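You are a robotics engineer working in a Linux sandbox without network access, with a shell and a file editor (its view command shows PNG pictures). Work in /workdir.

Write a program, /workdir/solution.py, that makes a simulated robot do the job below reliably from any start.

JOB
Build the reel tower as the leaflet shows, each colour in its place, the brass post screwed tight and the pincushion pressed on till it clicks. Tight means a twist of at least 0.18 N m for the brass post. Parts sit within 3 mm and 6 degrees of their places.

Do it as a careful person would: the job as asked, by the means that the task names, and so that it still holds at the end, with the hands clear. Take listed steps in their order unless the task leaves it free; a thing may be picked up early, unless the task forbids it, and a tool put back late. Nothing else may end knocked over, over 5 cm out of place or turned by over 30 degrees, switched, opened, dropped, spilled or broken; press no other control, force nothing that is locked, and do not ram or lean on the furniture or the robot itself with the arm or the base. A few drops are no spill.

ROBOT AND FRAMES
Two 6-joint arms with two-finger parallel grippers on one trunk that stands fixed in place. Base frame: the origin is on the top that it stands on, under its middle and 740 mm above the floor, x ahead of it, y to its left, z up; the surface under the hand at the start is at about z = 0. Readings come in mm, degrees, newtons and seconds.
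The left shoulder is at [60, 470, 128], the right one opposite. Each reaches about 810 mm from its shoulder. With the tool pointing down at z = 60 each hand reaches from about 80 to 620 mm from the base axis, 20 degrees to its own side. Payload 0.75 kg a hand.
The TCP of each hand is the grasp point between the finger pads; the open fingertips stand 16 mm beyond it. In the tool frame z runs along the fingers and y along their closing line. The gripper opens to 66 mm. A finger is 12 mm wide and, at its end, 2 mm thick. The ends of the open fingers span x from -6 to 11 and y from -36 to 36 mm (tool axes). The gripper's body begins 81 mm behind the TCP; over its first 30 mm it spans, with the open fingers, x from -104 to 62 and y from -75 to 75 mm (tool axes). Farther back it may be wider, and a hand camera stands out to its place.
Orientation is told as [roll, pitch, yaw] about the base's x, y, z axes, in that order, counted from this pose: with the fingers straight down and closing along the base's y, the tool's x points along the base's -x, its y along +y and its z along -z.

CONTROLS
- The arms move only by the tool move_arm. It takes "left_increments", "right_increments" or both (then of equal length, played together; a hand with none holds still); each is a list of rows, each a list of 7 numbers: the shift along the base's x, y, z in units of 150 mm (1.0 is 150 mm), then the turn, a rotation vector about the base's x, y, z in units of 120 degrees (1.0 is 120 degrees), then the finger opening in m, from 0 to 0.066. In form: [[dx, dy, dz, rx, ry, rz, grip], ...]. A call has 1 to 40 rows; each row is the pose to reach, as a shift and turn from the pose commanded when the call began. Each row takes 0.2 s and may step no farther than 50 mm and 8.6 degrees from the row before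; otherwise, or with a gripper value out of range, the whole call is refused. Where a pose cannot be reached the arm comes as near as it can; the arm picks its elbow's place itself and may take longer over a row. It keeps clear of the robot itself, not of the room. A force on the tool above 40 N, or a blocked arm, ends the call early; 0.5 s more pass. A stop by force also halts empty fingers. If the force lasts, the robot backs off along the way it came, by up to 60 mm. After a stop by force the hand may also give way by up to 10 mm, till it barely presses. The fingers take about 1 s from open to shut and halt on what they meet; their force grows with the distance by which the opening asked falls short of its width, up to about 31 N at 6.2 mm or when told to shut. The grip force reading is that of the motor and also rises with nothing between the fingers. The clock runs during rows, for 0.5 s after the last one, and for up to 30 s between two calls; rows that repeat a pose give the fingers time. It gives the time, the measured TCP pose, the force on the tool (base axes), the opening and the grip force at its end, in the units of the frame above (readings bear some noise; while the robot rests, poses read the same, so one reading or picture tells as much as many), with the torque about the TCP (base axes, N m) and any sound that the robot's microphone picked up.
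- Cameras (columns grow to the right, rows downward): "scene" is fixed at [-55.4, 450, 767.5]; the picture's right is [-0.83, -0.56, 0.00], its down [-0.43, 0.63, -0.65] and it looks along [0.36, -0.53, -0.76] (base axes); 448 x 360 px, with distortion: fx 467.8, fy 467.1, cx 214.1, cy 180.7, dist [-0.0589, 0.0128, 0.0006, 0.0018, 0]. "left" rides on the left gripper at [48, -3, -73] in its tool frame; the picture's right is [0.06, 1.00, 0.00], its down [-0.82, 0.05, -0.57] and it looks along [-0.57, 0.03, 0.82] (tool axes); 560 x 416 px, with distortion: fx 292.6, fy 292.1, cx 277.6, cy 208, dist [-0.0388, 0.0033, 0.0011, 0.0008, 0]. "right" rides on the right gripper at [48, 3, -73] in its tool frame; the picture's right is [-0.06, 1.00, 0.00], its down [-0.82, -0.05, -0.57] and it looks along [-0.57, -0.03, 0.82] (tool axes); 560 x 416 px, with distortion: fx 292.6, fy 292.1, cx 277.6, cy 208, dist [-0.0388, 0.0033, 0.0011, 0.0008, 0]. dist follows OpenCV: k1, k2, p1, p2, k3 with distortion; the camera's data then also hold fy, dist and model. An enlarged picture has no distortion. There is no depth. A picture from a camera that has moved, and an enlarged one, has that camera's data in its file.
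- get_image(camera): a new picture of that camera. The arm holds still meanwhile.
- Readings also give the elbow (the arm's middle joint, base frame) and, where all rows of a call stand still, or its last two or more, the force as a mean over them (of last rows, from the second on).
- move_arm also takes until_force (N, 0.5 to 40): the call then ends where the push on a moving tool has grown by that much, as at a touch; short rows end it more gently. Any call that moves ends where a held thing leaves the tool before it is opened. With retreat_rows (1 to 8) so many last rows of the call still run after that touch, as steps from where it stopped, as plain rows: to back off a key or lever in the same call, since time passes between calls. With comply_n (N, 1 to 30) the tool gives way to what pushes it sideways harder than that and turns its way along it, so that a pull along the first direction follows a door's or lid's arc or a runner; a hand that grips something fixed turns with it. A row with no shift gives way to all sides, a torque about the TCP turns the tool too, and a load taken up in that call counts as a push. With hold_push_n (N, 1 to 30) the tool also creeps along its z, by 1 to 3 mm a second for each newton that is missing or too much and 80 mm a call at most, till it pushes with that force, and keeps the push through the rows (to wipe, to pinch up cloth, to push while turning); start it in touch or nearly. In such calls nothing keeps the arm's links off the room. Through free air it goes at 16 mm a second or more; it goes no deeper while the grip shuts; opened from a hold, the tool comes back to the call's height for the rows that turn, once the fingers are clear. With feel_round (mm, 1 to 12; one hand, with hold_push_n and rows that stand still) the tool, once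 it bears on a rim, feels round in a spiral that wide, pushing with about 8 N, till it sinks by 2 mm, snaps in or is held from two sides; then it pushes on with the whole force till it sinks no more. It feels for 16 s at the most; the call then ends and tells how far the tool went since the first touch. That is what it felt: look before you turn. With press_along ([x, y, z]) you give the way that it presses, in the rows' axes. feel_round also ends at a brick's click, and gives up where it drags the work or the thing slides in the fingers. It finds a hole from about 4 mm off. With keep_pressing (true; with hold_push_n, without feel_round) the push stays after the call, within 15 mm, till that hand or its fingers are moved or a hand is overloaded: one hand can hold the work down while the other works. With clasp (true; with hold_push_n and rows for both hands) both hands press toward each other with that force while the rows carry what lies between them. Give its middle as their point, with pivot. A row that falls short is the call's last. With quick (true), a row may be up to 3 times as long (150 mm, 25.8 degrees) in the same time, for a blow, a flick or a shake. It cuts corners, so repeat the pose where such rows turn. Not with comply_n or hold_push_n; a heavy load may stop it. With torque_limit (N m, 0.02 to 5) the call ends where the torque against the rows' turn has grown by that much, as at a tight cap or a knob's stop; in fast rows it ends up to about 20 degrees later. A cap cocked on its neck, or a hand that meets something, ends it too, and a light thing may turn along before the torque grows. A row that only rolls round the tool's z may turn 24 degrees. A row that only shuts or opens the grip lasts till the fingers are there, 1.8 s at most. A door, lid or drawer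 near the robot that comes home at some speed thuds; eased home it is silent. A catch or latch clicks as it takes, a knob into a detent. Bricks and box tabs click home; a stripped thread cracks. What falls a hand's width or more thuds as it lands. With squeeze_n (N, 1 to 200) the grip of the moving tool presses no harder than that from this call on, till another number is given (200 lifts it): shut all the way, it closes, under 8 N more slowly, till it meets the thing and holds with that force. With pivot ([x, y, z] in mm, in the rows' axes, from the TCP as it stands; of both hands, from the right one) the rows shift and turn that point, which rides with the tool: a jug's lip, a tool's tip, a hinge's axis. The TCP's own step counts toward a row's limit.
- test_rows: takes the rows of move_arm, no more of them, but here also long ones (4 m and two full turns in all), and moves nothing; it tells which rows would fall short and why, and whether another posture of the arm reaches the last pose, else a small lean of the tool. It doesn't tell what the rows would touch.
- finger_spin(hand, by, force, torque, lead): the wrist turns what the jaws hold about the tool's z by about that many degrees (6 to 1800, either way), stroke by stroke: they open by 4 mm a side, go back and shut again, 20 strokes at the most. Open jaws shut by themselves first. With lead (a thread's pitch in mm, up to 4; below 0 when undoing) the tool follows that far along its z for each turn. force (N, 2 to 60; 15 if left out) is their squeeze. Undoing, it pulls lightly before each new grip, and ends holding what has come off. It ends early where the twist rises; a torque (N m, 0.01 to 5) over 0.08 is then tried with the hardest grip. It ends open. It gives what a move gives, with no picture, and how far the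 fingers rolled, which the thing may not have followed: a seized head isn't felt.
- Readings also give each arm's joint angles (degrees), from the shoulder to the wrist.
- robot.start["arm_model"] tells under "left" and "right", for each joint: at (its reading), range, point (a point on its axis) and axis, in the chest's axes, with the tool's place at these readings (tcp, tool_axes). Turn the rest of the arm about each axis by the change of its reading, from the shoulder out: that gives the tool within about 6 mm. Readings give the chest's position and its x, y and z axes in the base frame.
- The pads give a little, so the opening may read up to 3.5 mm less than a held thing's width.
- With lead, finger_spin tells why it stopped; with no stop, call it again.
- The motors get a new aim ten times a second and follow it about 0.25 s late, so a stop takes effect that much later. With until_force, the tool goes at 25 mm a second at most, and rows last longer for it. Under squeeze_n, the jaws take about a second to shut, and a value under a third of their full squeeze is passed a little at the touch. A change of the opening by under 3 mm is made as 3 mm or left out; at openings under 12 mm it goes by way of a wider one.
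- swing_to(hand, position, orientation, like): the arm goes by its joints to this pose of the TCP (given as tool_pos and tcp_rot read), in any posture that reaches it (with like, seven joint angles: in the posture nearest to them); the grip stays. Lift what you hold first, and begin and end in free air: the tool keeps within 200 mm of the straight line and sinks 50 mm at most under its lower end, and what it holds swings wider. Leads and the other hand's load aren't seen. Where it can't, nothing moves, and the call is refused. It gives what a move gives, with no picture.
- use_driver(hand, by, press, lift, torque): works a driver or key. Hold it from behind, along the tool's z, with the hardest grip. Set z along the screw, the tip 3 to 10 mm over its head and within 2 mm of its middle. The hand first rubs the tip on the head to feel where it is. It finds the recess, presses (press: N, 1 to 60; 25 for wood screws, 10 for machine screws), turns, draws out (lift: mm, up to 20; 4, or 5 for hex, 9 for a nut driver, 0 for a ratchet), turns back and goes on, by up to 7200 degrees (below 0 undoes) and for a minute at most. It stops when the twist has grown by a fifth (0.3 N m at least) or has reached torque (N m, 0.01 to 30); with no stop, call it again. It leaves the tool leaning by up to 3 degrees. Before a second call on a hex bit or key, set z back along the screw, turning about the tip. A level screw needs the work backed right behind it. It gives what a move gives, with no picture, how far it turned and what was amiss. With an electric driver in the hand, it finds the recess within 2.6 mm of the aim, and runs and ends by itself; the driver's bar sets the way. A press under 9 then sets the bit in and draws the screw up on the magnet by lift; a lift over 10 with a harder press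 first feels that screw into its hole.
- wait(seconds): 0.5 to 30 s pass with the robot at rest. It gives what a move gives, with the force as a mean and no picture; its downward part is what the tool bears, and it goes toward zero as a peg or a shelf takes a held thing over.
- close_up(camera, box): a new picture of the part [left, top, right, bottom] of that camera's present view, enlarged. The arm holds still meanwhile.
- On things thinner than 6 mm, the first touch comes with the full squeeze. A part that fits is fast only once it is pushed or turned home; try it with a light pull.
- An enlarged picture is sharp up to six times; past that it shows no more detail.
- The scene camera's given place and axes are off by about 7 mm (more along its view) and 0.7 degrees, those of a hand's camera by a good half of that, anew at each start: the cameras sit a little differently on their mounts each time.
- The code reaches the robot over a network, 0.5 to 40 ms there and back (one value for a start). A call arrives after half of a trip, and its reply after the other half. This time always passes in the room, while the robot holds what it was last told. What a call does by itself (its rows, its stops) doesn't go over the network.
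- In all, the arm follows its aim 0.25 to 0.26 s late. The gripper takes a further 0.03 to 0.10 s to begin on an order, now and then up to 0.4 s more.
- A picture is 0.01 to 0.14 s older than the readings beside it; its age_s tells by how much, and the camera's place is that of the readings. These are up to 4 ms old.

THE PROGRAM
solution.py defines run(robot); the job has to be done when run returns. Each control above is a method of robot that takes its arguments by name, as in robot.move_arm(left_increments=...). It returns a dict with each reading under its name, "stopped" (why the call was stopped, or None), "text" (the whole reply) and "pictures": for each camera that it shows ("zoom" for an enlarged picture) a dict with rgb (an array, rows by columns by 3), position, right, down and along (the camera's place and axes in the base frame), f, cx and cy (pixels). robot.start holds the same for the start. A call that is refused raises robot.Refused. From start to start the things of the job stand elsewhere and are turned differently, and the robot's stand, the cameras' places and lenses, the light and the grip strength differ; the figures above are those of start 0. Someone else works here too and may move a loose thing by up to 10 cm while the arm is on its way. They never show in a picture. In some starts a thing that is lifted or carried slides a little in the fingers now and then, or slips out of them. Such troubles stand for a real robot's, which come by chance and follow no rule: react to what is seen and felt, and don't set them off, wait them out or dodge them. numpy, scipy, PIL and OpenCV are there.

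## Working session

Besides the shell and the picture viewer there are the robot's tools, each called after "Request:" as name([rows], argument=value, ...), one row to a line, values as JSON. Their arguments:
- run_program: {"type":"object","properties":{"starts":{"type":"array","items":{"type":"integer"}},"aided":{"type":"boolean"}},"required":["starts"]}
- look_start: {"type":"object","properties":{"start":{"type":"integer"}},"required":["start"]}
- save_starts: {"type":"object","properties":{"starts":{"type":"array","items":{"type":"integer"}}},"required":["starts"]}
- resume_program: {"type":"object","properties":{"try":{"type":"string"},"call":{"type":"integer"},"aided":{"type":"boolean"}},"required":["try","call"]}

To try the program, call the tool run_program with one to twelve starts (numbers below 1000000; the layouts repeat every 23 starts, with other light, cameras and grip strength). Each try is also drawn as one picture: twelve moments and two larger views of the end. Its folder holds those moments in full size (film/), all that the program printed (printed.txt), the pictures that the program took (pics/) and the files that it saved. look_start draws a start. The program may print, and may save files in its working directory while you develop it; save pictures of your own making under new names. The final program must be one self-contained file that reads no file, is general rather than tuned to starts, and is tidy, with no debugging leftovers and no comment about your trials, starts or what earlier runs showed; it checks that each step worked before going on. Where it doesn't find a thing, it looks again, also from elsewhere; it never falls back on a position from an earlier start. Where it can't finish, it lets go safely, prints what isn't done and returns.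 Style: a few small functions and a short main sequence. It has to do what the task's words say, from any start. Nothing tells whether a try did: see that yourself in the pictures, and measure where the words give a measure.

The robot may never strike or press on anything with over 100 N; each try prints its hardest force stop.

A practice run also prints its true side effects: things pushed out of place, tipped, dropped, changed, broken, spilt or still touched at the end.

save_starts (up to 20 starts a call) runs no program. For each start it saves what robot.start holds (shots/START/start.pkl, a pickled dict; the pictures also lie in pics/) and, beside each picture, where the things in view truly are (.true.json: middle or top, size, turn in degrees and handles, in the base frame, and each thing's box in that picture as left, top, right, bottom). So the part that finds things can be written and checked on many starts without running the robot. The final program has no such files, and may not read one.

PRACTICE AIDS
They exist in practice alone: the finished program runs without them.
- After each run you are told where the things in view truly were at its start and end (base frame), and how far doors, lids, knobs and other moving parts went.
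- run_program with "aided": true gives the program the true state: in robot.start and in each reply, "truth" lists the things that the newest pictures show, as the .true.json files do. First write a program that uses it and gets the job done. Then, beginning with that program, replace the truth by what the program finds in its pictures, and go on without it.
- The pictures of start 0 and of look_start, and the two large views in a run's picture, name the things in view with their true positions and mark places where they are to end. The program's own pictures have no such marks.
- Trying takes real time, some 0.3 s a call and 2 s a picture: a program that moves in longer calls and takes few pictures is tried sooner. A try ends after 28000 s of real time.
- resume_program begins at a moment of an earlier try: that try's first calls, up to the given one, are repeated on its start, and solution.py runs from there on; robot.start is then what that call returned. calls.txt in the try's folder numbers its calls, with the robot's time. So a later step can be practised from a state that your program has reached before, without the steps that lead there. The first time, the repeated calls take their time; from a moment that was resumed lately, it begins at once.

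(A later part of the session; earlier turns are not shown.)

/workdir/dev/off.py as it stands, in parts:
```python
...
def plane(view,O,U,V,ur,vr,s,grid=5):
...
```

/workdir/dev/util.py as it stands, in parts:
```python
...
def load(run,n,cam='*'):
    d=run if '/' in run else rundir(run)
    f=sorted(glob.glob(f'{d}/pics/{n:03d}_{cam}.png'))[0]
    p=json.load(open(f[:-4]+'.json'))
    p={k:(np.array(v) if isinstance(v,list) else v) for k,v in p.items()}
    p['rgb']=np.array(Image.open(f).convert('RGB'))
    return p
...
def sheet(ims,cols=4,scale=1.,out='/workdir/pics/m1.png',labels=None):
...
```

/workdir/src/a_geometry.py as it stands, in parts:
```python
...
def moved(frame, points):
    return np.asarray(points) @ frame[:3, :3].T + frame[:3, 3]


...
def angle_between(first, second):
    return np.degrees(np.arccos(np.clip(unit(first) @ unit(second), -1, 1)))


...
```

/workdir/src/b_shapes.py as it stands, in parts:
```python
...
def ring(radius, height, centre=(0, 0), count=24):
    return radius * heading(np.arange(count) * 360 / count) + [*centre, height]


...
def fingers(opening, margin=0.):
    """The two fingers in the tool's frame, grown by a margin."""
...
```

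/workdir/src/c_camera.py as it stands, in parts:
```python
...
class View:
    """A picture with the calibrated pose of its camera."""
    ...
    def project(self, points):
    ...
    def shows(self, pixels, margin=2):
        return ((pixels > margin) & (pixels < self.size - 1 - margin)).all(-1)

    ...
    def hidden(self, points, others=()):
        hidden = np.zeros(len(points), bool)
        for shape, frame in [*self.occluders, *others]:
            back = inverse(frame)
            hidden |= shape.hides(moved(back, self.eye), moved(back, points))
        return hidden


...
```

Request:
run_program(starts=[2,5,6,7,9,12,13,15,16,18,20,22], aided=true)

```text
start 2: the program ran to its end; ended at 136 s after 76 calls; force stops 0; side effects: none; picture: runs/019_start2/film.png
truly, at the start (base frame, mm): reel peg middle [255.0, 200.0, 40.0], turned -90.0 degrees; silk reel middle [285.0, -3.0, 31.0], turned 35.0 degrees; reel peg middle [255.0, 152.0, 40.0], turned -90.0 degrees; reel peg middle [255.0, 104.0, 40.0], turned -90.0 degrees; silk reel middle [385.0, -482.0, 31.0], turned -14.0 degrees; reel peg middle [255.0, 56.0, 40.0], turned -90.0 degrees; reel peg middle [310.0, 200.0, 40.0], turned -90.0 degrees; silk reel middle [217.0, -438.0, 31.0], turned -172.0 degrees; reel peg middle [310.0, 152.0, 40.0], turned -90.0 degrees; silk reel middle [418.0, -390.0, 31.0], turned 55.0 degrees; reel peg middle [310.0, 104.0, 40.0], turned -90.0 degrees; silk reel middle [220.0, -502.0, 31.0], turned 28.0 degrees; reel peg middle [310.0, 56.0, 40.0], turned -90.0 degrees; silk reel middle [470.0, -282.0, 31.0], turned -18.0 degrees; tower column middle [417.0, -72.0, 67.0], turned -2.0 degrees; upper tier middle [311.0, 279.0, 14.0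], turned 78.0 degrees
truly, at the end (base frame, mm): reel peg middle [255.0, 200.0, 40.0], turned -90.0 degrees; silk reel middle [285.0, -3.0, 31.0], turned 35.0 degrees; reel peg middle [255.0, 152.0, 40.0], turned -90.0 degrees; reel peg middle [255.0, 104.0, 40.0], turned -90.0 degrees; silk reel middle [385.0, -482.0, 31.0], turned -14.0 degrees; reel peg middle [255.0, 56.0, 40.0], turned -90.0 degrees; silk reel middle [179.0, -73.0, 31.0], turned -30.0 degrees; reel peg middle [310.0, 200.0, 40.0], turned -90.0 degrees; silk reel middle [217.0, -438.0, 31.0], turned -172.0 degrees; reel peg middle [310.0, 152.0, 40.0], turned -90.0 degrees; silk reel middle [418.0, -390.0, 31.0], turned 55.0 degrees; reel peg middle [310.0, 104.0, 40.0], turned -90.0 degrees; silk reel middle [220.0, -502.0, 31.0], turned 28.0 degrees; reel peg middle [310.0, 56.0, 40.0], turned -90.0 degrees; silk reel middle [470.0, -282.0, 31.0], turned -18.0 degrees; tower column middle [417.0, -72.0, 67.0], turned -2.0 degrees

start 5: the program ran to its end; ended at 150 s after 83 calls; force stops 0; side effects: none; picture: runs/019_start5/film.png
truly, at the start (base frame, mm): reel peg middle [255.0, 200.0, 40.0], turned -90.0 degrees; silk reel middle [427.0, -233.0, 31.0], turned 34.0 degrees; reel peg middle [255.0, 152.0, 40.0], turned -90.0 degrees; reel peg middle [255.0, 104.0, 40.0], turned -90.0 degrees; silk reel middle [372.0, -546.0, 13.0], turned 2.0 degrees; reel peg middle [255.0, 56.0, 40.0], turned -90.0 degrees; silk reel middle [161.0, -323.0, 22.0], turned 165.0 degrees; reel peg middle [310.0, 200.0, 40.0], turned -90.0 degrees; silk reel middle [136.0, -232.0, 13.0], turned -85.0 degrees; reel peg middle [310.0, 152.0, 40.0], turned -90.0 degrees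; silk reel middle [403.0, -429.0, 31.0], turned -159.0 degrees; reel peg middle [310.0, 104.0, 40.0], turned -90.0 degrees; silk reel middle [259.0, -502.0, 31.0], turned -178.0 degrees; reel peg middle [310.0, 56.0, 40.0], turned -90.0 degrees; silk reel middle [490.0, -247.0, 31.0], turned -16.0 degrees; tower column middle [445.0, 30.0, 67.0], turned 130.0 degrees
truly, at the end (base frame, mm): reel peg middle [255.0, 200.0, 40.0], turned -90.0 degrees; silk reel middle [427.0, -233.0, 31.0], turned 34.0 degrees; reel peg middle [255.0, 152.0, 40.0], turned -90.0 degrees; reel peg middle [255.0, 104.0, 40.0], turned -90.0 degrees; silk reel middle [372.0, -546.0, 13.0], turned 2.0 degrees; reel peg middle [255.0, 56.0, 40.0], turned -90.0 degrees; silk reel middle [161.0, -323.0, 22.0], turned 165.0 degrees; reel peg middle [310.0, 200.0, 40.0], turned -90.0 degrees; silk reel middle [136.0, -232.0, 13.0], turned -85.0 degrees; reel peg middle [310.0, 152.0, 40.0], turned -90.0 degrees; silk reel middle [403.0, -429.0, 31.0], turned -159.0 degrees; reel peg middle [310.0, 104.0, 40.0], turned -90.0 degrees; silk reel middle [259.0, -502.0, 31.0], turned -178.0 degrees; reel peg middle [310.0, 56.0, 40.0], turned -90.0 degrees; silk reel middle [490.0, -247.0, 31.0], turned -16.0 degrees; tower column middle [445.0, 30.0, 67.0], turned 130.0 degrees

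start 6: the program ran to its end; ended at 133 s after 73 calls; force stops 0; side effects: none; picture: runs/019_start6/film.png
truly, at the start (base frame, mm): reel peg middle [255.0, 200.0, 40.0], turned -90.0 degrees; silk reel middle [317.0, -248.0, 31.0], turned 52.0 degrees; reel peg middle [255.0, 152.0, 40.0], turned -90.0 degrees; silk reel middle [201.0, -387.0, 31.0], turned 1.0 degrees; reel peg middle [255.0, 104.0, 40.0], turned -90.0 degrees; silk reel middle [308.0, -500.0, 31.0], turned -115.0 degrees; reel peg middle [255.0, 56.0, 40.0], turned -90.0 degrees; silk reel middle [225.0, 10.0, 31.0], turned 41.0 degrees; reel peg middle [310.0, 200.0, 40.0], turned -90.0 degrees; silk reel middle [162.0, -339.0, 22.0], turned -116.0 degrees; reel peg middle [310.0, 152.0, 40.0], turned -90.0 degrees; silk reel middle [393.0, -450.0, 31.0], turned -161.0 degrees; reel peg middle [310.0, 104.0, 40.0], turned -90.0 degrees; silk reel middle [125.0, -205.0, 22.0], turned 4.0 degrees; reel peg middle [311.0, 55.0, 40.0], turned -79.0 degrees; silk reel middle [466.0, -187.0, 31.0], turned -158.0 degrees
truly, at the end (base frame, mm): reel peg middle [255.0, 200.0, 40.0], turned -90.0 degrees; silk reel middle [317.0, -248.0, 31.0], turned 52.0 degrees; reel peg middle [255.0, 152.0, 40.0], turned -90.0 degrees; reel peg middle [255.0, 104.0, 40.0], turned -90.0 degrees; silk reel middle [308.0, -500.0, 31.0], turned -115.0 degrees; reel peg middle [255.0, 56.0, 40.0], turned -90.0 degrees; silk reel middle [225.0, 10.0, 31.0], turned 41.0 degrees; reel peg middle [310.0, 200.0, 40.0], turned -90.0 degrees; silk reel middle [162.0, -339.0, 22.0], turned -116.0 degrees; reel peg middle [310.0, 152.0, 40.0], turned -90.0 degrees; silk reel middle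 [393.0, -450.0, 31.0], turned -161.0 degrees; reel peg middle [310.0, 104.0, 40.0], turned -90.0 degrees; silk reel middle [125.0, -205.0, 22.0], turned 4.0 degrees; reel peg middle [311.0, 55.0, 40.0], turned -79.0 degrees; silk reel middle [466.0, -187.0, 31.0], turned -158.0 degrees; tower column middle [307.0, 19.0, 24.0], turned 83.0 degrees

start 7: the program ran to its end; ended at 130 s after 72 calls; force stops 0; side effects: none; picture: runs/019_start7/film.png
truly, at the start (base frame, mm): reel peg middle [255.0, 250.0, 40.0], turned -90.0 degrees; silk reel middle [332.0, -259.0, 31.0], turned -99.0 degrees; reel peg middle [255.0, 202.0, 40.0], turned -90.0 degrees; silk reel middle [176.0, -27.0, 31.0], turned 150.0 degrees; reel peg middle [255.0, 154.0, 40.0], turned -90.0 degrees; silk reel middle [299.0, -484.0, 13.0], turned -2.0 degrees; reel peg middle [255.0, 106.0, 40.0], turned -90.0 degrees; reel peg middle [310.0, 250.0, 40.0], turned -90.0 degrees; silk reel middle [178.0, -224.0, 31.0], turned -145.0 degrees; reel peg middle [310.0, 202.0, 40.0], turned -90.0 degrees; silk reel middle [441.0, -410.0, 31.0], turned -175.0 degrees; reel peg middle [310.0, 154.0, 40.0], turned -90.0 degrees; silk reel middle [162.0, -145.0, 22.0], turned -87.0 degrees; reel peg middle [310.0, 106.0, 40.0], turned -90.0 degrees; silk reel middle [433.0, -57.0, 31.0], turned 124.0 degrees; tower column middle [424.0, -188.0, 67.0], turned 137.0 degrees
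truly, at the end (base frame, mm): reel peg middle [255.0, 250.0, 40.0], turned -90.0 degrees; silk reel middle [332.0, -259.0, 31.0], turned -99.0 degrees; reel peg middle [255.0, 202.0, 40.0], turned -90.0 degrees; silk reel middle [176.0, -27.0, 31.0], turned 150.0 degrees; reel peg middle [255.0, 154.0, 40.0], turned -90.0 degrees; silk reel middle [299.0, -484.0, 13.0], turned -2.0 degrees; reel peg middle [255.0, 106.0, 40.0], turned -90.0 degrees; silk reel middle [197.0, -289.0, 31.0], turned 28.0 degrees; reel peg middle [310.0, 250.0, 40.0], turned -90.0 degrees; silk reel middle [178.0, -224.0, 31.0], turned -145.0 degrees; reel peg middle [310.0, 202.0, 40.0], turned -90.0 degrees; silk reel middle [441.0, -410.0, 31.0], turned -175.0 degrees; reel peg middle [310.0, 154.0, 40.0], turned -90.0 degrees; silk reel middle [162.0, -145.0, 22.0], turned -87.0 degrees; reel peg middle [310.0, 106.0, 40.0], turned -90.0 degrees; silk reel middle [433.0, -57.0, 31.0], turned 124.0 degrees

start 9: the program ran to its end; ended at 124 s after 70 calls; force stops 0; side effects: none; picture: runs/019_start9/film.png
truly, at the start (base frame, mm): reel peg middle [255.0, 300.0, 40.0], turned -90.0 degrees; silk reel middle [486.0, -217.0, 31.0], turned 179.0 degrees; reel peg middle [255.0, 252.0, 40.0], turned -90.0 degrees; silk reel middle [221.0, -301.0, 31.0], turned -173.0 degrees; reel peg middle [255.0, 204.0, 40.0], turned -90.0 degrees; silk reel middle [333.0, -424.0, 22.0], turned 177.0 degrees; silk reel middle [244.0, 106.0, 31.0], turned 45.0 degrees; reel peg middle [310.0, 300.0, 40.0], turned -90.0 degrees; silk reel middle [128.0, -302.0, 13.0], turned -95.0 degrees; reel peg middle [310.0, 252.0, 40.0], turned -90.0 degrees; silk reel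 middle [489.0, -301.0, 31.0], turned 131.0 degrees; reel peg middle [310.0, 204.0, 40.0], turned -90.0 degrees; silk reel middle [192.0, -370.0, 31.0], turned 77.0 degrees; reel peg middle [310.0, 156.0, 40.0], turned -90.0 degrees; silk reel middle [420.0, -33.0, 31.0], turned 46.0 degrees; tower column middle [436.0, 115.0, 67.0], turned 151.0 degrees
truly, at the end (base frame, mm): reel peg middle [255.0, 300.0, 40.0], turned -90.0 degrees; silk reel middle [486.0, -217.0, 31.0], turned 179.0 degrees; reel peg middle [255.0, 252.0, 40.0], turned -90.0 degrees; silk reel middle [221.0, -301.0, 31.0], turned -173.0 degrees; reel peg middle [255.0, 204.0, 40.0], turned -90.0 degrees; silk reel middle [333.0, -424.0, 22.0], turned 177.0 degrees; reel peg middle [255.0, 156.0, 40.0], turned -90.0 degrees; silk reel middle [244.0, 106.0, 31.0], turned 45.0 degrees; reel peg middle [310.0, 300.0, 40.0], turned -90.0 degrees; silk reel middle [128.0, -302.0, 13.0], turned -95.0 degrees; reel peg middle [310.0, 252.0, 40.0], turned -90.0 degrees; silk reel middle [489.0, -301.0, 31.0], turned 131.0 degrees; reel peg middle [310.0, 204.0, 40.0], turned -90.0 degrees; silk reel middle [192.0, -370.0, 31.0], turned 77.0 degrees; silk reel middle [420.0, -33.0, 31.0], turned 46.0 degrees; tower column middle [436.0, 115.0, 67.0], turned 151.0 degrees

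start 12: the program ran to its end; ended at 149 s after 83 calls; force stops 0; side effects: none; picture: runs/019_start12/film.png
truly, at the start (base frame, mm): reel peg middle [255.0, 200.0, 40.0], turned -90.0 degrees; silk reel middle [315.0, -328.0, 31.0], turned -90.0 degrees; reel peg middle [255.0, 152.0, 40.0], turned -90.0 degrees; reel peg middle [255.0, 104.0, 40.0], turned -90.0 degrees; silk reel middle [369.0, -382.0, 31.0], turned -115.0 degrees; reel peg middle [255.0, 56.0, 40.0], turned -90.0 degrees; silk reel middle [248.0, -249.0, 31.0], turned -54.0 degrees; reel peg middle [310.0, 200.0, 40.0], turned -90.0 degrees; silk reel middle [207.0, -349.0, 31.0], turned 98.0 degrees; reel peg middle [310.0, 152.0, 40.0], turned -90.0 degrees; silk reel middle [467.0, -405.0, 31.0], turned -107.0 degrees; reel peg middle [310.0, 104.0, 40.0], turned -90.0 degrees; silk reel middle [184.0, -408.0, 31.0], turned 8.0 degrees; reel peg middle [310.0, 56.0, 40.0], turned -90.0 degrees; silk reel middle [432.0, -133.0, 31.0], turned 149.0 degrees; tower column middle [494.0, 13.0, 67.0], turned -146.0 degrees
truly, at the end (base frame, mm): reel peg middle [255.0, 200.0, 40.0], turned -90.0 degrees; reel peg middle [255.0, 152.0, 40.0], turned -90.0 degrees; silk reel middle [149.0, -316.0, 13.0], turned -89.0 degrees; reel peg middle [255.0, 104.0, 40.0], turned -90.0 degrees; silk reel middle [369.0, -382.0, 31.0], turned -115.0 degrees; reel peg middle [255.0, 56.0, 40.0], turned -90.0 degrees; reel peg middle [310.0, 200.0, 40.0], turned -90.0 degrees; reel peg middle [310.0, 152.0, 40.0], turned -90.0 degrees; silk reel middle [467.0, -405.0, 31.0], turned -107.0 degrees; reel peg middle [310.0, 104.0, 40.0], turned -90.0 degrees; silk reel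 middle [184.0, -408.0, 31.0], turned 8.0 degrees; reel peg middle [310.0, 56.0, 40.0], turned -90.0 degrees; silk reel middle [432.0, -133.0, 31.0], turned 149.0 degrees; tower column middle [494.0, 13.0, 67.0], turned -146.0 degrees; upper tier middle [442.0, 179.0, 16.0], turned 84.0 degrees; brass post middle [470.0, -44.0, 22.0], turned 148.0 degrees

start 13: the program ran to its end; ended at 147 s after 80 calls; force stops 0; side effects: none; picture: runs/019_start13/film.png
truly, at the start (base frame, mm): reel peg middle [255.0, 200.0, 40.0], turned -90.0 degrees; silk reel middle [492.0, -145.0, 31.0], turned -63.0 degrees; reel peg middle [255.0, 152.0, 40.0], turned -90.0 degrees; silk reel middle [221.0, -503.0, 31.0], turned 82.0 degrees; silk reel middle [206.0, -400.0, 31.0], turned -107.0 degrees; reel peg middle [310.0, 200.0, 40.0], turned -90.0 degrees; silk reel middle [193.0, -266.0, 31.0], turned -12.0 degrees; reel peg middle [310.0, 152.0, 40.0], turned -90.0 degrees; silk reel middle [358.0, -441.0, 31.0], turned 155.0 degrees; reel peg middle [310.0, 104.0, 40.0], turned -90.0 degrees; silk reel middle [162.0, -124.0, 22.0], turned 5.0 degrees; reel peg middle [310.0, 56.0, 40.0], turned -90.0 degrees; silk reel middle [461.0, -339.0, 31.0], turned 97.0 degrees; tower column middle [423.0, -261.0, 67.0], turned 104.0 degrees; upper tier middle [413.0, 224.0, 16.0], turned -28.0 degrees; brass post middle [468.0, -45.0, 22.0], turned 139.0 degrees
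truly, at the end (base frame, mm): silk reel middle [492.0, -145.0, 31.0], turned -63.0 degrees; silk reel middle [221.0, -503.0, 31.0], turned 82.0 degrees; silk reel middle [386.0, -549.0, 13.0], turned 1.0 degrees; silk reel middle [206.0, -400.0, 31.0], turned -107.0 degrees; silk reel middle [193.0, -266.0, 31.0], turned -12.0 degrees; silk reel middle [358.0, -441.0, 31.0], turned 155.0 degrees; silk reel middle [162.0, -124.0, 22.0], turned 5.0 degrees; silk reel middle [461.0, -339.0, 31.0], turned 97.0 degrees; tower column middle [423.0, -261.0, 67.0], turned 104.0 degrees; upper tier middle [413.0, 224.0, 16.0], turned -28.0 degrees; brass post middle [468.0, -45.0, 22.0], turned 139.0 degrees; tower pincushion middle [430.0, -414.0, 25.0], turned 89.0 degrees; tower foot middle [300.0, -120.0, 21.0], turned -90.0 degrees; grey project board middle [340.0, -120.0, 12.0], turned -90.0 degrees; reel tower leaflet middle [626.0, -78.0, 133.0], turned -90.0 degrees

start 15: the program ran to its end; ended at 128 s after 68 calls; force stops 0; side effects: none; picture: runs/019_start15/film.png
truly, at the start (base frame, mm): reel peg middle [255.0, 250.0, 40.0], turned -90.0 degrees; silk reel middle [444.0, -66.0, 31.0], turned -13.0 degrees; reel peg middle [255.0, 202.0, 40.0], turned -90.0 degrees; silk reel middle [134.0, -283.0, 13.0], turned -98.0 degrees; reel peg middle [255.0, 154.0, 40.0], turned -90.0 degrees; silk reel middle [363.0, -430.0, 31.0], turned 42.0 degrees; reel peg middle [255.0, 106.0, 40.0], turned -90.0 degrees; reel peg middle [310.0, 250.0, 40.0], turned -90.0 degrees; reel peg middle [310.0, 202.0, 40.0], turned -90.0 degrees; silk reel middle [454.0, -353.0, 31.0], turned -102.0 degrees; reel peg middle [310.0, 154.0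, 40.0], turned -90.0 degrees; silk reel middle [130.0, -215.0, 13.0], turned -97.0 degrees; reel peg middle [310.0, 106.0, 40.0], turned -90.0 degrees; silk reel middle [474.0, -190.0, 31.0], turned 4.0 degrees; tower column middle [454.0, -3.0, 67.0], turned 44.0 degrees; upper tier middle [418.0, 259.0, 16.0], turned -155.0 degrees
truly, at the end (base frame, mm): reel peg middle [255.0, 250.0, 40.0], turned -90.0 degrees; silk reel middle [444.0, -66.0, 31.0], turned -13.0 degrees; reel peg middle [255.0, 202.0, 40.0], turned -90.0 degrees; silk reel middle [134.0, -283.0, 13.0], turned -98.0 degrees; reel peg middle [255.0, 154.0, 40.0], turned -90.0 degrees; silk reel middle [363.0, -430.0, 31.0], turned 42.0 degrees; reel peg middle [255.0, 106.0, 40.0], turned -90.0 degrees; silk reel middle [180.0, -379.0, 31.0], turned 9.0 degrees; reel peg middle [310.0, 250.0, 40.0], turned -90.0 degrees; silk reel middle [272.0, -289.0, 31.0], turned 180.0 degrees; reel peg middle [310.0, 202.0, 40.0], turned -90.0 degrees; silk reel middle [454.0, -353.0, 31.0], turned -102.0 degrees; reel peg middle [310.0, 154.0, 40.0], turned -90.0 degrees; silk reel middle [130.0, -215.0, 13.0], turned -97.0 degrees; reel peg middle [310.0, 106.0, 40.0], turned -90.0 degrees; silk reel middle [474.0, -190.0, 31.0], turned 4.0 degrees

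start 16: the program ran to its end; ended at 136 s after 74 calls; force stops 0; side effects: none; picture: runs/019_start16/film.png
truly, at the start (base frame, mm): reel peg middle [255.0, 200.0, 40.0], turned -90.0 degrees; silk reel middle [458.0, -12.0, 31.0], turned 136.0 degrees; reel peg middle [255.0, 152.0, 40.0], turned -90.0 degrees; reel peg middle [255.0, 104.0, 40.0], turned -90.0 degrees; silk reel middle [355.0, -544.0, 13.0], turned 180.0 degrees; reel peg middle [255.0, 56.0, 40.0], turned -90.0 degrees; silk reel middle [146.0, -73.0, 22.0], turned 20.0 degrees; reel peg middle [310.0, 200.0, 40.0], turned -90.0 degrees; silk reel middle [162.0, -185.0, 22.0], turned -17.0 degrees; reel peg middle [310.0, 152.0, 40.0], turned -90.0 degrees; silk reel middle [332.0, -348.0, 31.0], turned 54.0 degrees; reel peg middle [310.0, 104.0, 40.0], turned -90.0 degrees; silk reel middle [42.0, -227.0, 22.0], turned -123.0 degrees; reel peg middle [310.0, 56.0, 40.0], turned -90.0 degrees; silk reel middle [480.0, -296.0, 31.0], turned 67.0 degrees; tower column middle [491.0, -180.0, 67.0], turned -76.0 degrees
truly, at the end (base frame, mm): silk reel middle [458.0, -12.0, 31.0], turned 136.0 degrees; silk reel middle [215.0, -377.0, 31.0], turned -29.0 degrees; silk reel middle [355.0, -544.0, 13.0], turned 180.0 degrees; silk reel middle [146.0, -73.0, 22.0], turned 20.0 degrees; reel peg middle [310.0, 200.0, 40.0], turned -90.0 degrees; silk reel middle [162.0, -185.0, 22.0], turned -17.0 degrees; silk reel middle [42.0, -227.0, 22.0], turned -123.0 degrees; silk reel middle [480.0, -296.0, 31.0], turned 67.0 degrees; tower column middle [491.0, -180.0, 67.0], turned -76.0 degrees; upper tier middle [379.0, 105.0, 16.0], turned -177.0 degrees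; brass post middle [356.0, -255.0, 22.0], turned -95.0 degrees; tower pincushion middle [293.0, -505.0, 25.0], turned -108.0 degrees; reel tower leaflet middle [625.0, -120.0, 133.0], turned -90.0 degrees; tower foot middle [300.0, -120.0, 21.0], turned -90.0 degrees; grey project board middle [340.0, -120.0, 12.0], turned -90.0 degrees

start 18: the program ran to its end; ended at 124 s after 68 calls; force stops 0; side effects: none; picture: runs/019_start18/film.png
truly, at the start (base frame, mm): reel peg middle [255.0, 300.0, 40.0], turned -90.0 degrees; silk reel middle [315.0, -228.0, 31.0], turned -90.0 degrees; reel peg middle [255.0, 252.0, 40.0], turned -90.0 degrees; silk reel middle [185.0, -340.0, 31.0], turned 175.0 degrees; reel peg middle [255.0, 204.0, 40.0], turned -90.0 degrees; silk reel middle [317.0, -284.0, 31.0], turned -76.0 degrees; reel peg middle [255.0, 156.0, 40.0], turned -90.0 degrees; silk reel middle [206.0, -262.0, 31.0], turned 23.0 degrees; reel peg middle [310.0, 300.0, 40.0], turned -90.0 degrees; silk reel middle [255.0, -344.0, 31.0], turned -90.0 degrees; reel peg middle [310.0, 252.0, 40.0], turned -90.0 degrees; silk reel middle [287.0, -442.0, 13.0], turned -2.0 degrees; reel peg middle [310.0, 204.0, 40.0], turned -90.0 degrees; silk reel middle [183.0, -443.0, 13.0], turned 172.0 degrees; reel peg middle [310.0, 156.0, 40.0], turned -90.0 degrees; silk reel middle [470.0, -96.0, 31.0], turned -13.0 degrees
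truly, at the end (base frame, mm): reel peg middle [255.0, 300.0, 40.0], turned -90.0 degrees; silk reel middle [315.0, -228.0, 31.0], turned -90.0 degrees; reel peg middle [255.0, 252.0, 40.0], turned -90.0 degrees; silk reel middle [185.0, -340.0, 31.0], turned 175.0 degrees; reel peg middle [255.0, 204.0, 40.0], turned -90.0 degrees; silk reel middle [317.0, -284.0, 31.0], turned -76.0 degrees; reel peg middle [255.0, 156.0, 40.0], turned -90.0 degrees; silk reel middle [206.0, -262.0, 31.0], turned 23.0 degrees; reel peg middle [310.0, 300.0, 40.0], turned -90.0 degrees; silk reel middle [255.0, -344.0, 31.0], turned -90.0 degrees; reel peg middle [310.0, 252.0, 40.0], turned -90.0 degrees; silk reel middle [287.0, -442.0, 13.0], turned -2.0 degrees; reel peg middle [310.0, 204.0, 40.0], turned -90.0 degrees; silk reel middle [183.0, -443.0, 13.0], turned 172.0 degrees; reel peg middle [310.0, 156.0, 40.0], turned -90.0 degrees; silk reel middle [470.0, -96.0, 31.0], turned -13.0 degrees

start 20: the program ran to its end; ended at 138 s after 75 calls; force stops 0; side effects: none; picture: runs/019_start20/film.png
truly, at the start (base frame, mm): reel peg middle [255.0, 200.0, 40.0], turned -90.0 degrees; silk reel middle [347.0, -270.0, 31.0], turned 75.0 degrees; reel peg middle [255.0, 152.0, 40.0], turned -90.0 degrees; silk reel middle [212.0, -509.0, 31.0], turned 134.0 degrees; reel peg middle [255.0, 104.0, 40.0], turned -90.0 degrees; silk reel middle [409.0, -355.0, 31.0], turned -64.0 degrees; reel peg middle [255.0, 56.0, 40.0], turned -90.0 degrees; silk reel middle [195.0, -297.0, 31.0], turned -167.0 degrees; reel peg middle [310.0, 200.0, 40.0], turned -90.0 degrees; silk reel middle [229.0, -411.0, 31.0], turned -179.0 degrees; reel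 peg middle [310.0, 152.0, 40.0], turned -90.0 degrees; silk reel middle [365.0, -440.0, 31.0], turned 149.0 degrees; reel peg middle [310.0, 104.0, 40.0], turned -90.0 degrees; silk reel middle [141.0, -32.0, 13.0], turned 93.0 degrees; reel peg middle [310.0, 56.0, 40.0], turned -90.0 degrees; silk reel middle [454.0, -142.0, 31.0], turned 168.0 degrees
truly, at the end (base frame, mm): reel peg middle [255.0, 200.0, 40.0], turned -90.0 degrees; silk reel middle [347.0, -270.0, 31.0], turned 75.0 degrees; reel peg middle [255.0, 152.0, 40.0], turned -90.0 degrees; silk reel middle [212.0, -509.0, 31.0], turned 134.0 degrees; reel peg middle [255.0, 104.0, 40.0], turned -90.0 degrees; silk reel middle [409.0, -355.0, 31.0], turned -64.0 degrees; reel peg middle [255.0, 56.0, 40.0], turned -90.0 degrees; silk reel middle [195.0, -297.0, 31.0], turned -167.0 degrees; reel peg middle [310.0, 200.0, 40.0], turned -90.0 degrees; silk reel middle [229.0, -411.0, 31.0], turned -179.0 degrees; reel peg middle [310.0, 152.0, 40.0], turned -90.0 degrees; silk reel middle [365.0, -440.0, 31.0], turned 149.0 degrees; reel peg middle [310.0, 104.0, 40.0], turned -90.0 degrees; silk reel middle [141.0, -32.0, 13.0], turned 93.0 degrees; reel peg middle [310.0, 56.0, 40.0], turned -90.0 degrees; silk reel middle [454.0, -142.0, 31.0], turned 168.0 degrees

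start 22: the program ran to its end; ended at 137 s after 74 calls; force stops 0; side effects: none; picture: runs/019_start22/film.png
truly, at the start (base frame, mm): reel peg middle [255.0, 200.0, 40.0], turned -90.0 degrees; silk reel middle [483.0, -52.0, 31.0], turned 60.0 degrees; reel peg middle [255.0, 152.0, 40.0], turned -90.0 degrees; reel peg middle [255.0, 104.0, 40.0], turned -90.0 degrees; silk reel middle [323.0, -549.0, 13.0], turned -4.0 degrees; reel peg middle [255.0, 56.0, 40.0], turned -90.0 degrees; silk reel middle [217.0, -439.0, 31.0], turned 72.0 degrees; reel peg middle [310.0, 200.0, 40.0], turned -90.0 degrees; silk reel middle [140.0, -173.0, 13.0], turned 90.0 degrees; reel peg middle [310.0, 152.0, 40.0], turned -90.0 degrees; silk reel middle [481.0, -415.0, 31.0], turned 24.0 degrees; reel peg middle [310.0, 104.0, 40.0], turned -90.0 degrees; silk reel middle [265.0, -426.0, 31.0], turned -136.0 degrees; reel peg middle [310.0, 56.0, 40.0], turned -90.0 degrees; silk reel middle [483.0, -215.0, 31.0], turned 92.0 degrees; tower column middle [475.0, -167.0, 67.0], turned 70.0 degrees
truly, at the end (base frame, mm): reel peg middle [255.0, 200.0, 40.0], turned -90.0 degrees; silk reel middle [483.0, -52.0, 31.0], turned 60.0 degrees; reel peg middle [255.0, 152.0, 40.0], turned -90.0 degrees; silk reel middle [177.0, -163.0, 31.0], turned -150.0 degrees; reel peg middle [255.0, 104.0, 40.0], turned -90.0 degrees; silk reel middle [323.0, -549.0, 13.0], turned -4.0 degrees; reel peg middle [255.0, 56.0, 40.0], turned -90.0 degrees; silk reel middle [217.0, -439.0, 31.0], turned 72.0 degrees; reel peg middle [310.0, 200.0, 40.0], turned -90.0 degrees; silk reel middle [140.0, -173.0, 13.0], turned 90.0 degrees; reel peg middle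 [310.0, 152.0, 40.0], turned -90.0 degrees; silk reel middle [481.0, -415.0, 31.0], turned 24.0 degrees; reel peg middle [310.0, 104.0, 40.0], turned -90.0 degrees; silk reel middle [265.0, -426.0, 31.0], turned -136.0 degrees; reel peg middle [310.0, 56.0, 40.0], turned -90.0 degrees; silk reel middle [483.0, -215.0, 31.0], turned 92.0 degrees
```

```bash
cd /workdir; ls runs | tail -12; for d in runs/019*; do echo $d $(grep -c calibrated $d/dev.txt) $(grep calibrated $d/dev.txt | tail -1 | cut -c16-45) $(tail -1 $d/dev.txt); done
```

```text
019_start12
019_start13
019_start15
019_start16
019_start18
019_start2
019_start20
019_start22
019_start5
019_start6
019_start7
019_start9
runs/019_start12 15 [ 301.12 -126.33 -0.78] [ 0 17 t 140.9 143.5
runs/019_start13 15 [ 301.31 -123.13 -0.58] [ 0 16 t 142.1 137.0
runs/019_start15 15 [299.14 -66.31 0.21] [ 0.57 13 t 125.6 114.2
runs/019_start16 15 [ 302.08 -119.1 0.16] [-0 14 t 132.6 128.2
runs/019_start18 15 [297.41 -20.36 0.19] [-0.34 13 t 121.7 111.3
runs/019_start2 15 [ 303.8 -119.31 0.08] [ 0 15 t 131.5 123.8
runs/019_start20 15 [ 297.32 -117.77 0.46] [ 0 14 t 135.0 118.0
runs/019_start22 15 [ 302.15 -121.04 -0.63] [ 0 13 t 133.8 117.0
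runs/019_start5 15 [ 306.1 -119.15 -0.19] [ 1 17 t 141.3 144.1
runs/019_start6 15 [ 298.65 -121.16 -0.08] [-0 14 t 130.4 113.7
runs/019_start7 15 [300.38 -72.7 -0.5 ] [-0.06 14 t 127.6 118.1
runs/019_start9 15 [306.59 -19.11 -0.07] [ 0.28 14 t 121.6 112.0
```

```bash
cd /workdir
python3 - <<'EOF'
import sys; sys.path.insert(0,'dev')
from util import *
ims=[]
for d in sorted(glob.glob('runs/019*')):
    L=pickle.load(open(d+'/log.pkl','rb'));T={}
    for l in L:
        for t in l['res'].get('truth',[]) or []: T[(t['name'],tuple(t['centre']))]=t
    pickle.dump(list(T.values()),open(d+'/truth.pkl','wb'))
    print(d[5:],len(T),[(t['name'][-8:],t['centre'],t['size'],t['tilt']) for t in T.values() if not any(k in t['name'] for k in('silk','peg','column','tier','brass','cushion','foot'))])
    ims.append(np.array(Image.open(d+'/v%03d.jpg'%len(glob.glob(d+'/v*.jpg'))))[::-1,::-1])
sheet(ims,4,.8)
EOF
```

```text
019_start12 17 []
019_start13 23 [('ct board', [340.0, -120.0, 12.0], [780.0, 330.0, 23.0], 0), (' leaflet', [626.0, -78.0, 133.0], [420.0, 193.0, 265.0], 0)]
019_start15 19 []
019_start16 23 [('ct board', [340.0, -120.0, 12.0], [780.0, 330.0, 23.0], 0), (' leaflet', [625.0, -120.0, 133.0], [420.0, 193.0, 265.0], 0)]
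019_start18 16 []
019_start2 19 []
019_start20 16 []
019_start22 19 []
019_start5 17 []
019_start6 17 []
019_start7 17 []
019_start9 17 []
```

View /workdir/pics/m1.png

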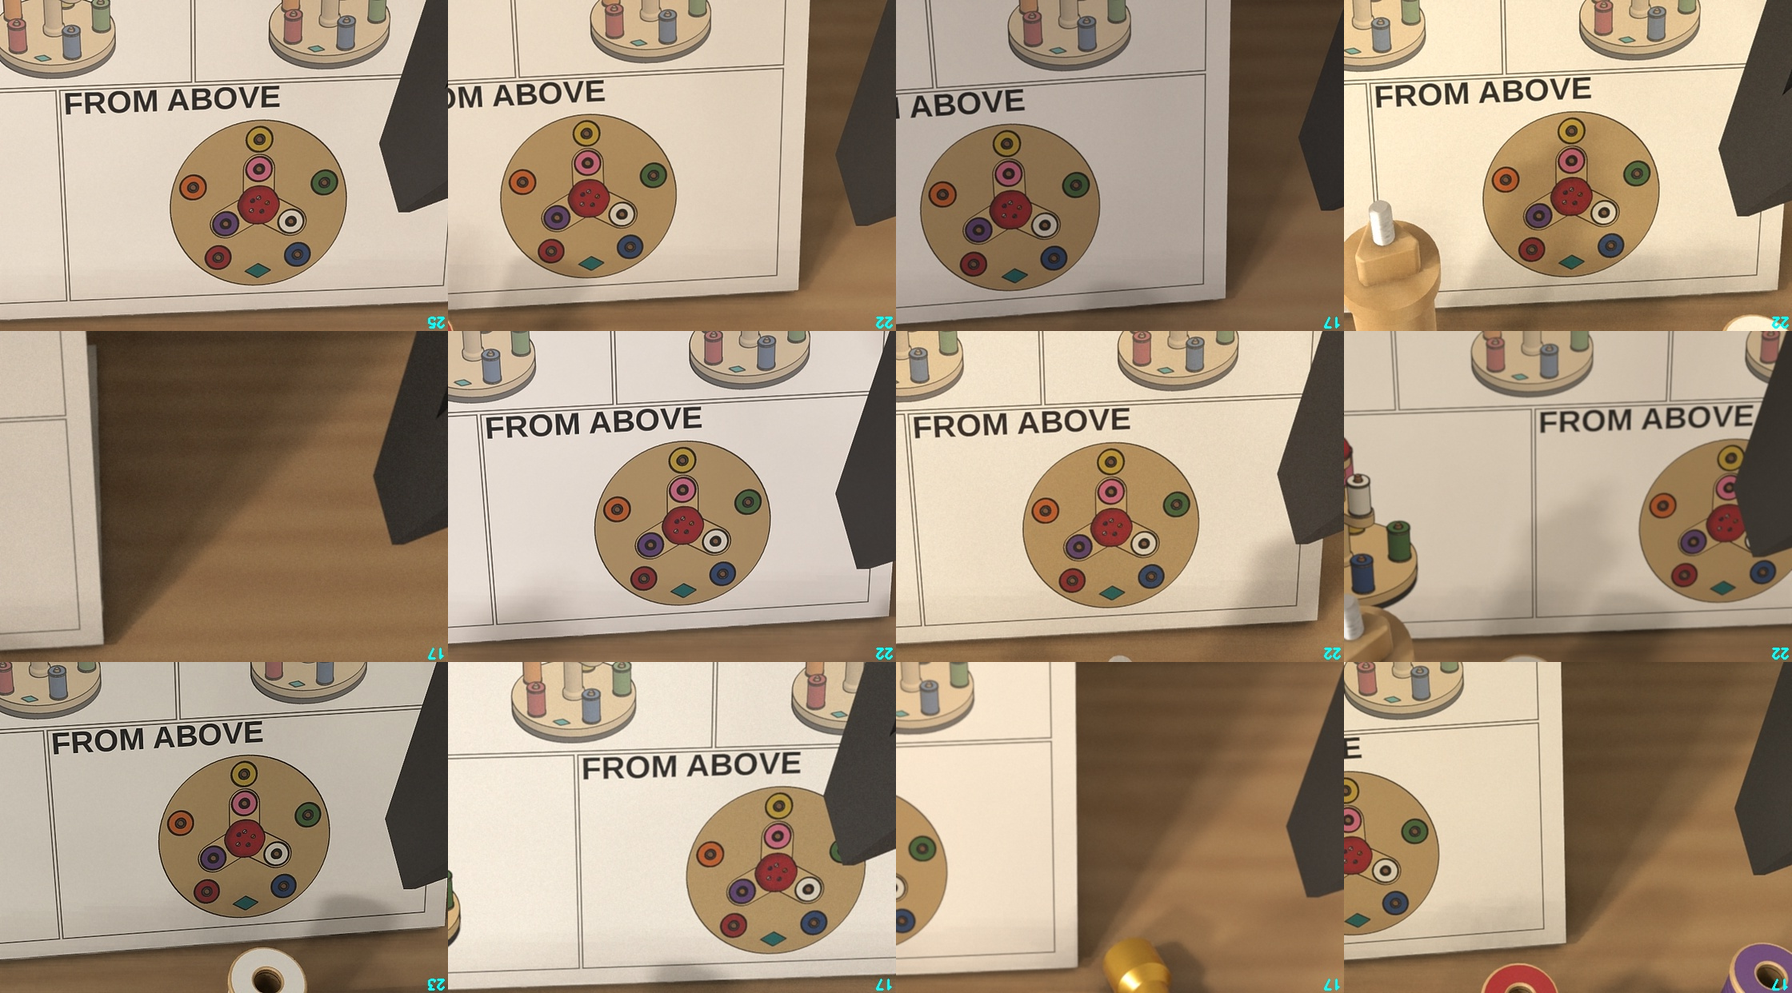

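```bash
cd /workdir
cat >> dev/off.py <<'EOF'
def note(*a): pass
def survey_of(d):
    P,F,E=pickle.load(open(d+'/survey.pkl','rb'))
    return [View(p,fr,[(fingers(66,1.5),t)],g) for p,fr,t,g in P],F
EOF
python3 - <<'EOF'
import sys; sys.path.insert(0,'dev')
from off import *
ims=[]
for s in (2,13,9):
    V,F=survey_of(f'runs/019_start{s}')
    for off in ([110,140,-10],):
        c=moved(F,off)
        vs_=sorted([v for v in V if v.shows(v.project(c),25) and not v.hidden(c+ring(30,0)).any()],key=lambda v:angle_between(v.eye-c,Z))[:2]
        for v in vs_: ims.append(plane(v,c,X,Y,(-35,35),(-35,35),4));print(v.eye-c)
sheet(ims,6,1)
EOF
```

```text
[-72.58 112.83 271.13]
[-218.57  196.58  317.62]
[ -34.16 -159.03  267.94]
[-115.98 -173.06  267.76]
[-43.83  93.37 301.63]
[-83.44  56.04 269.58]
```

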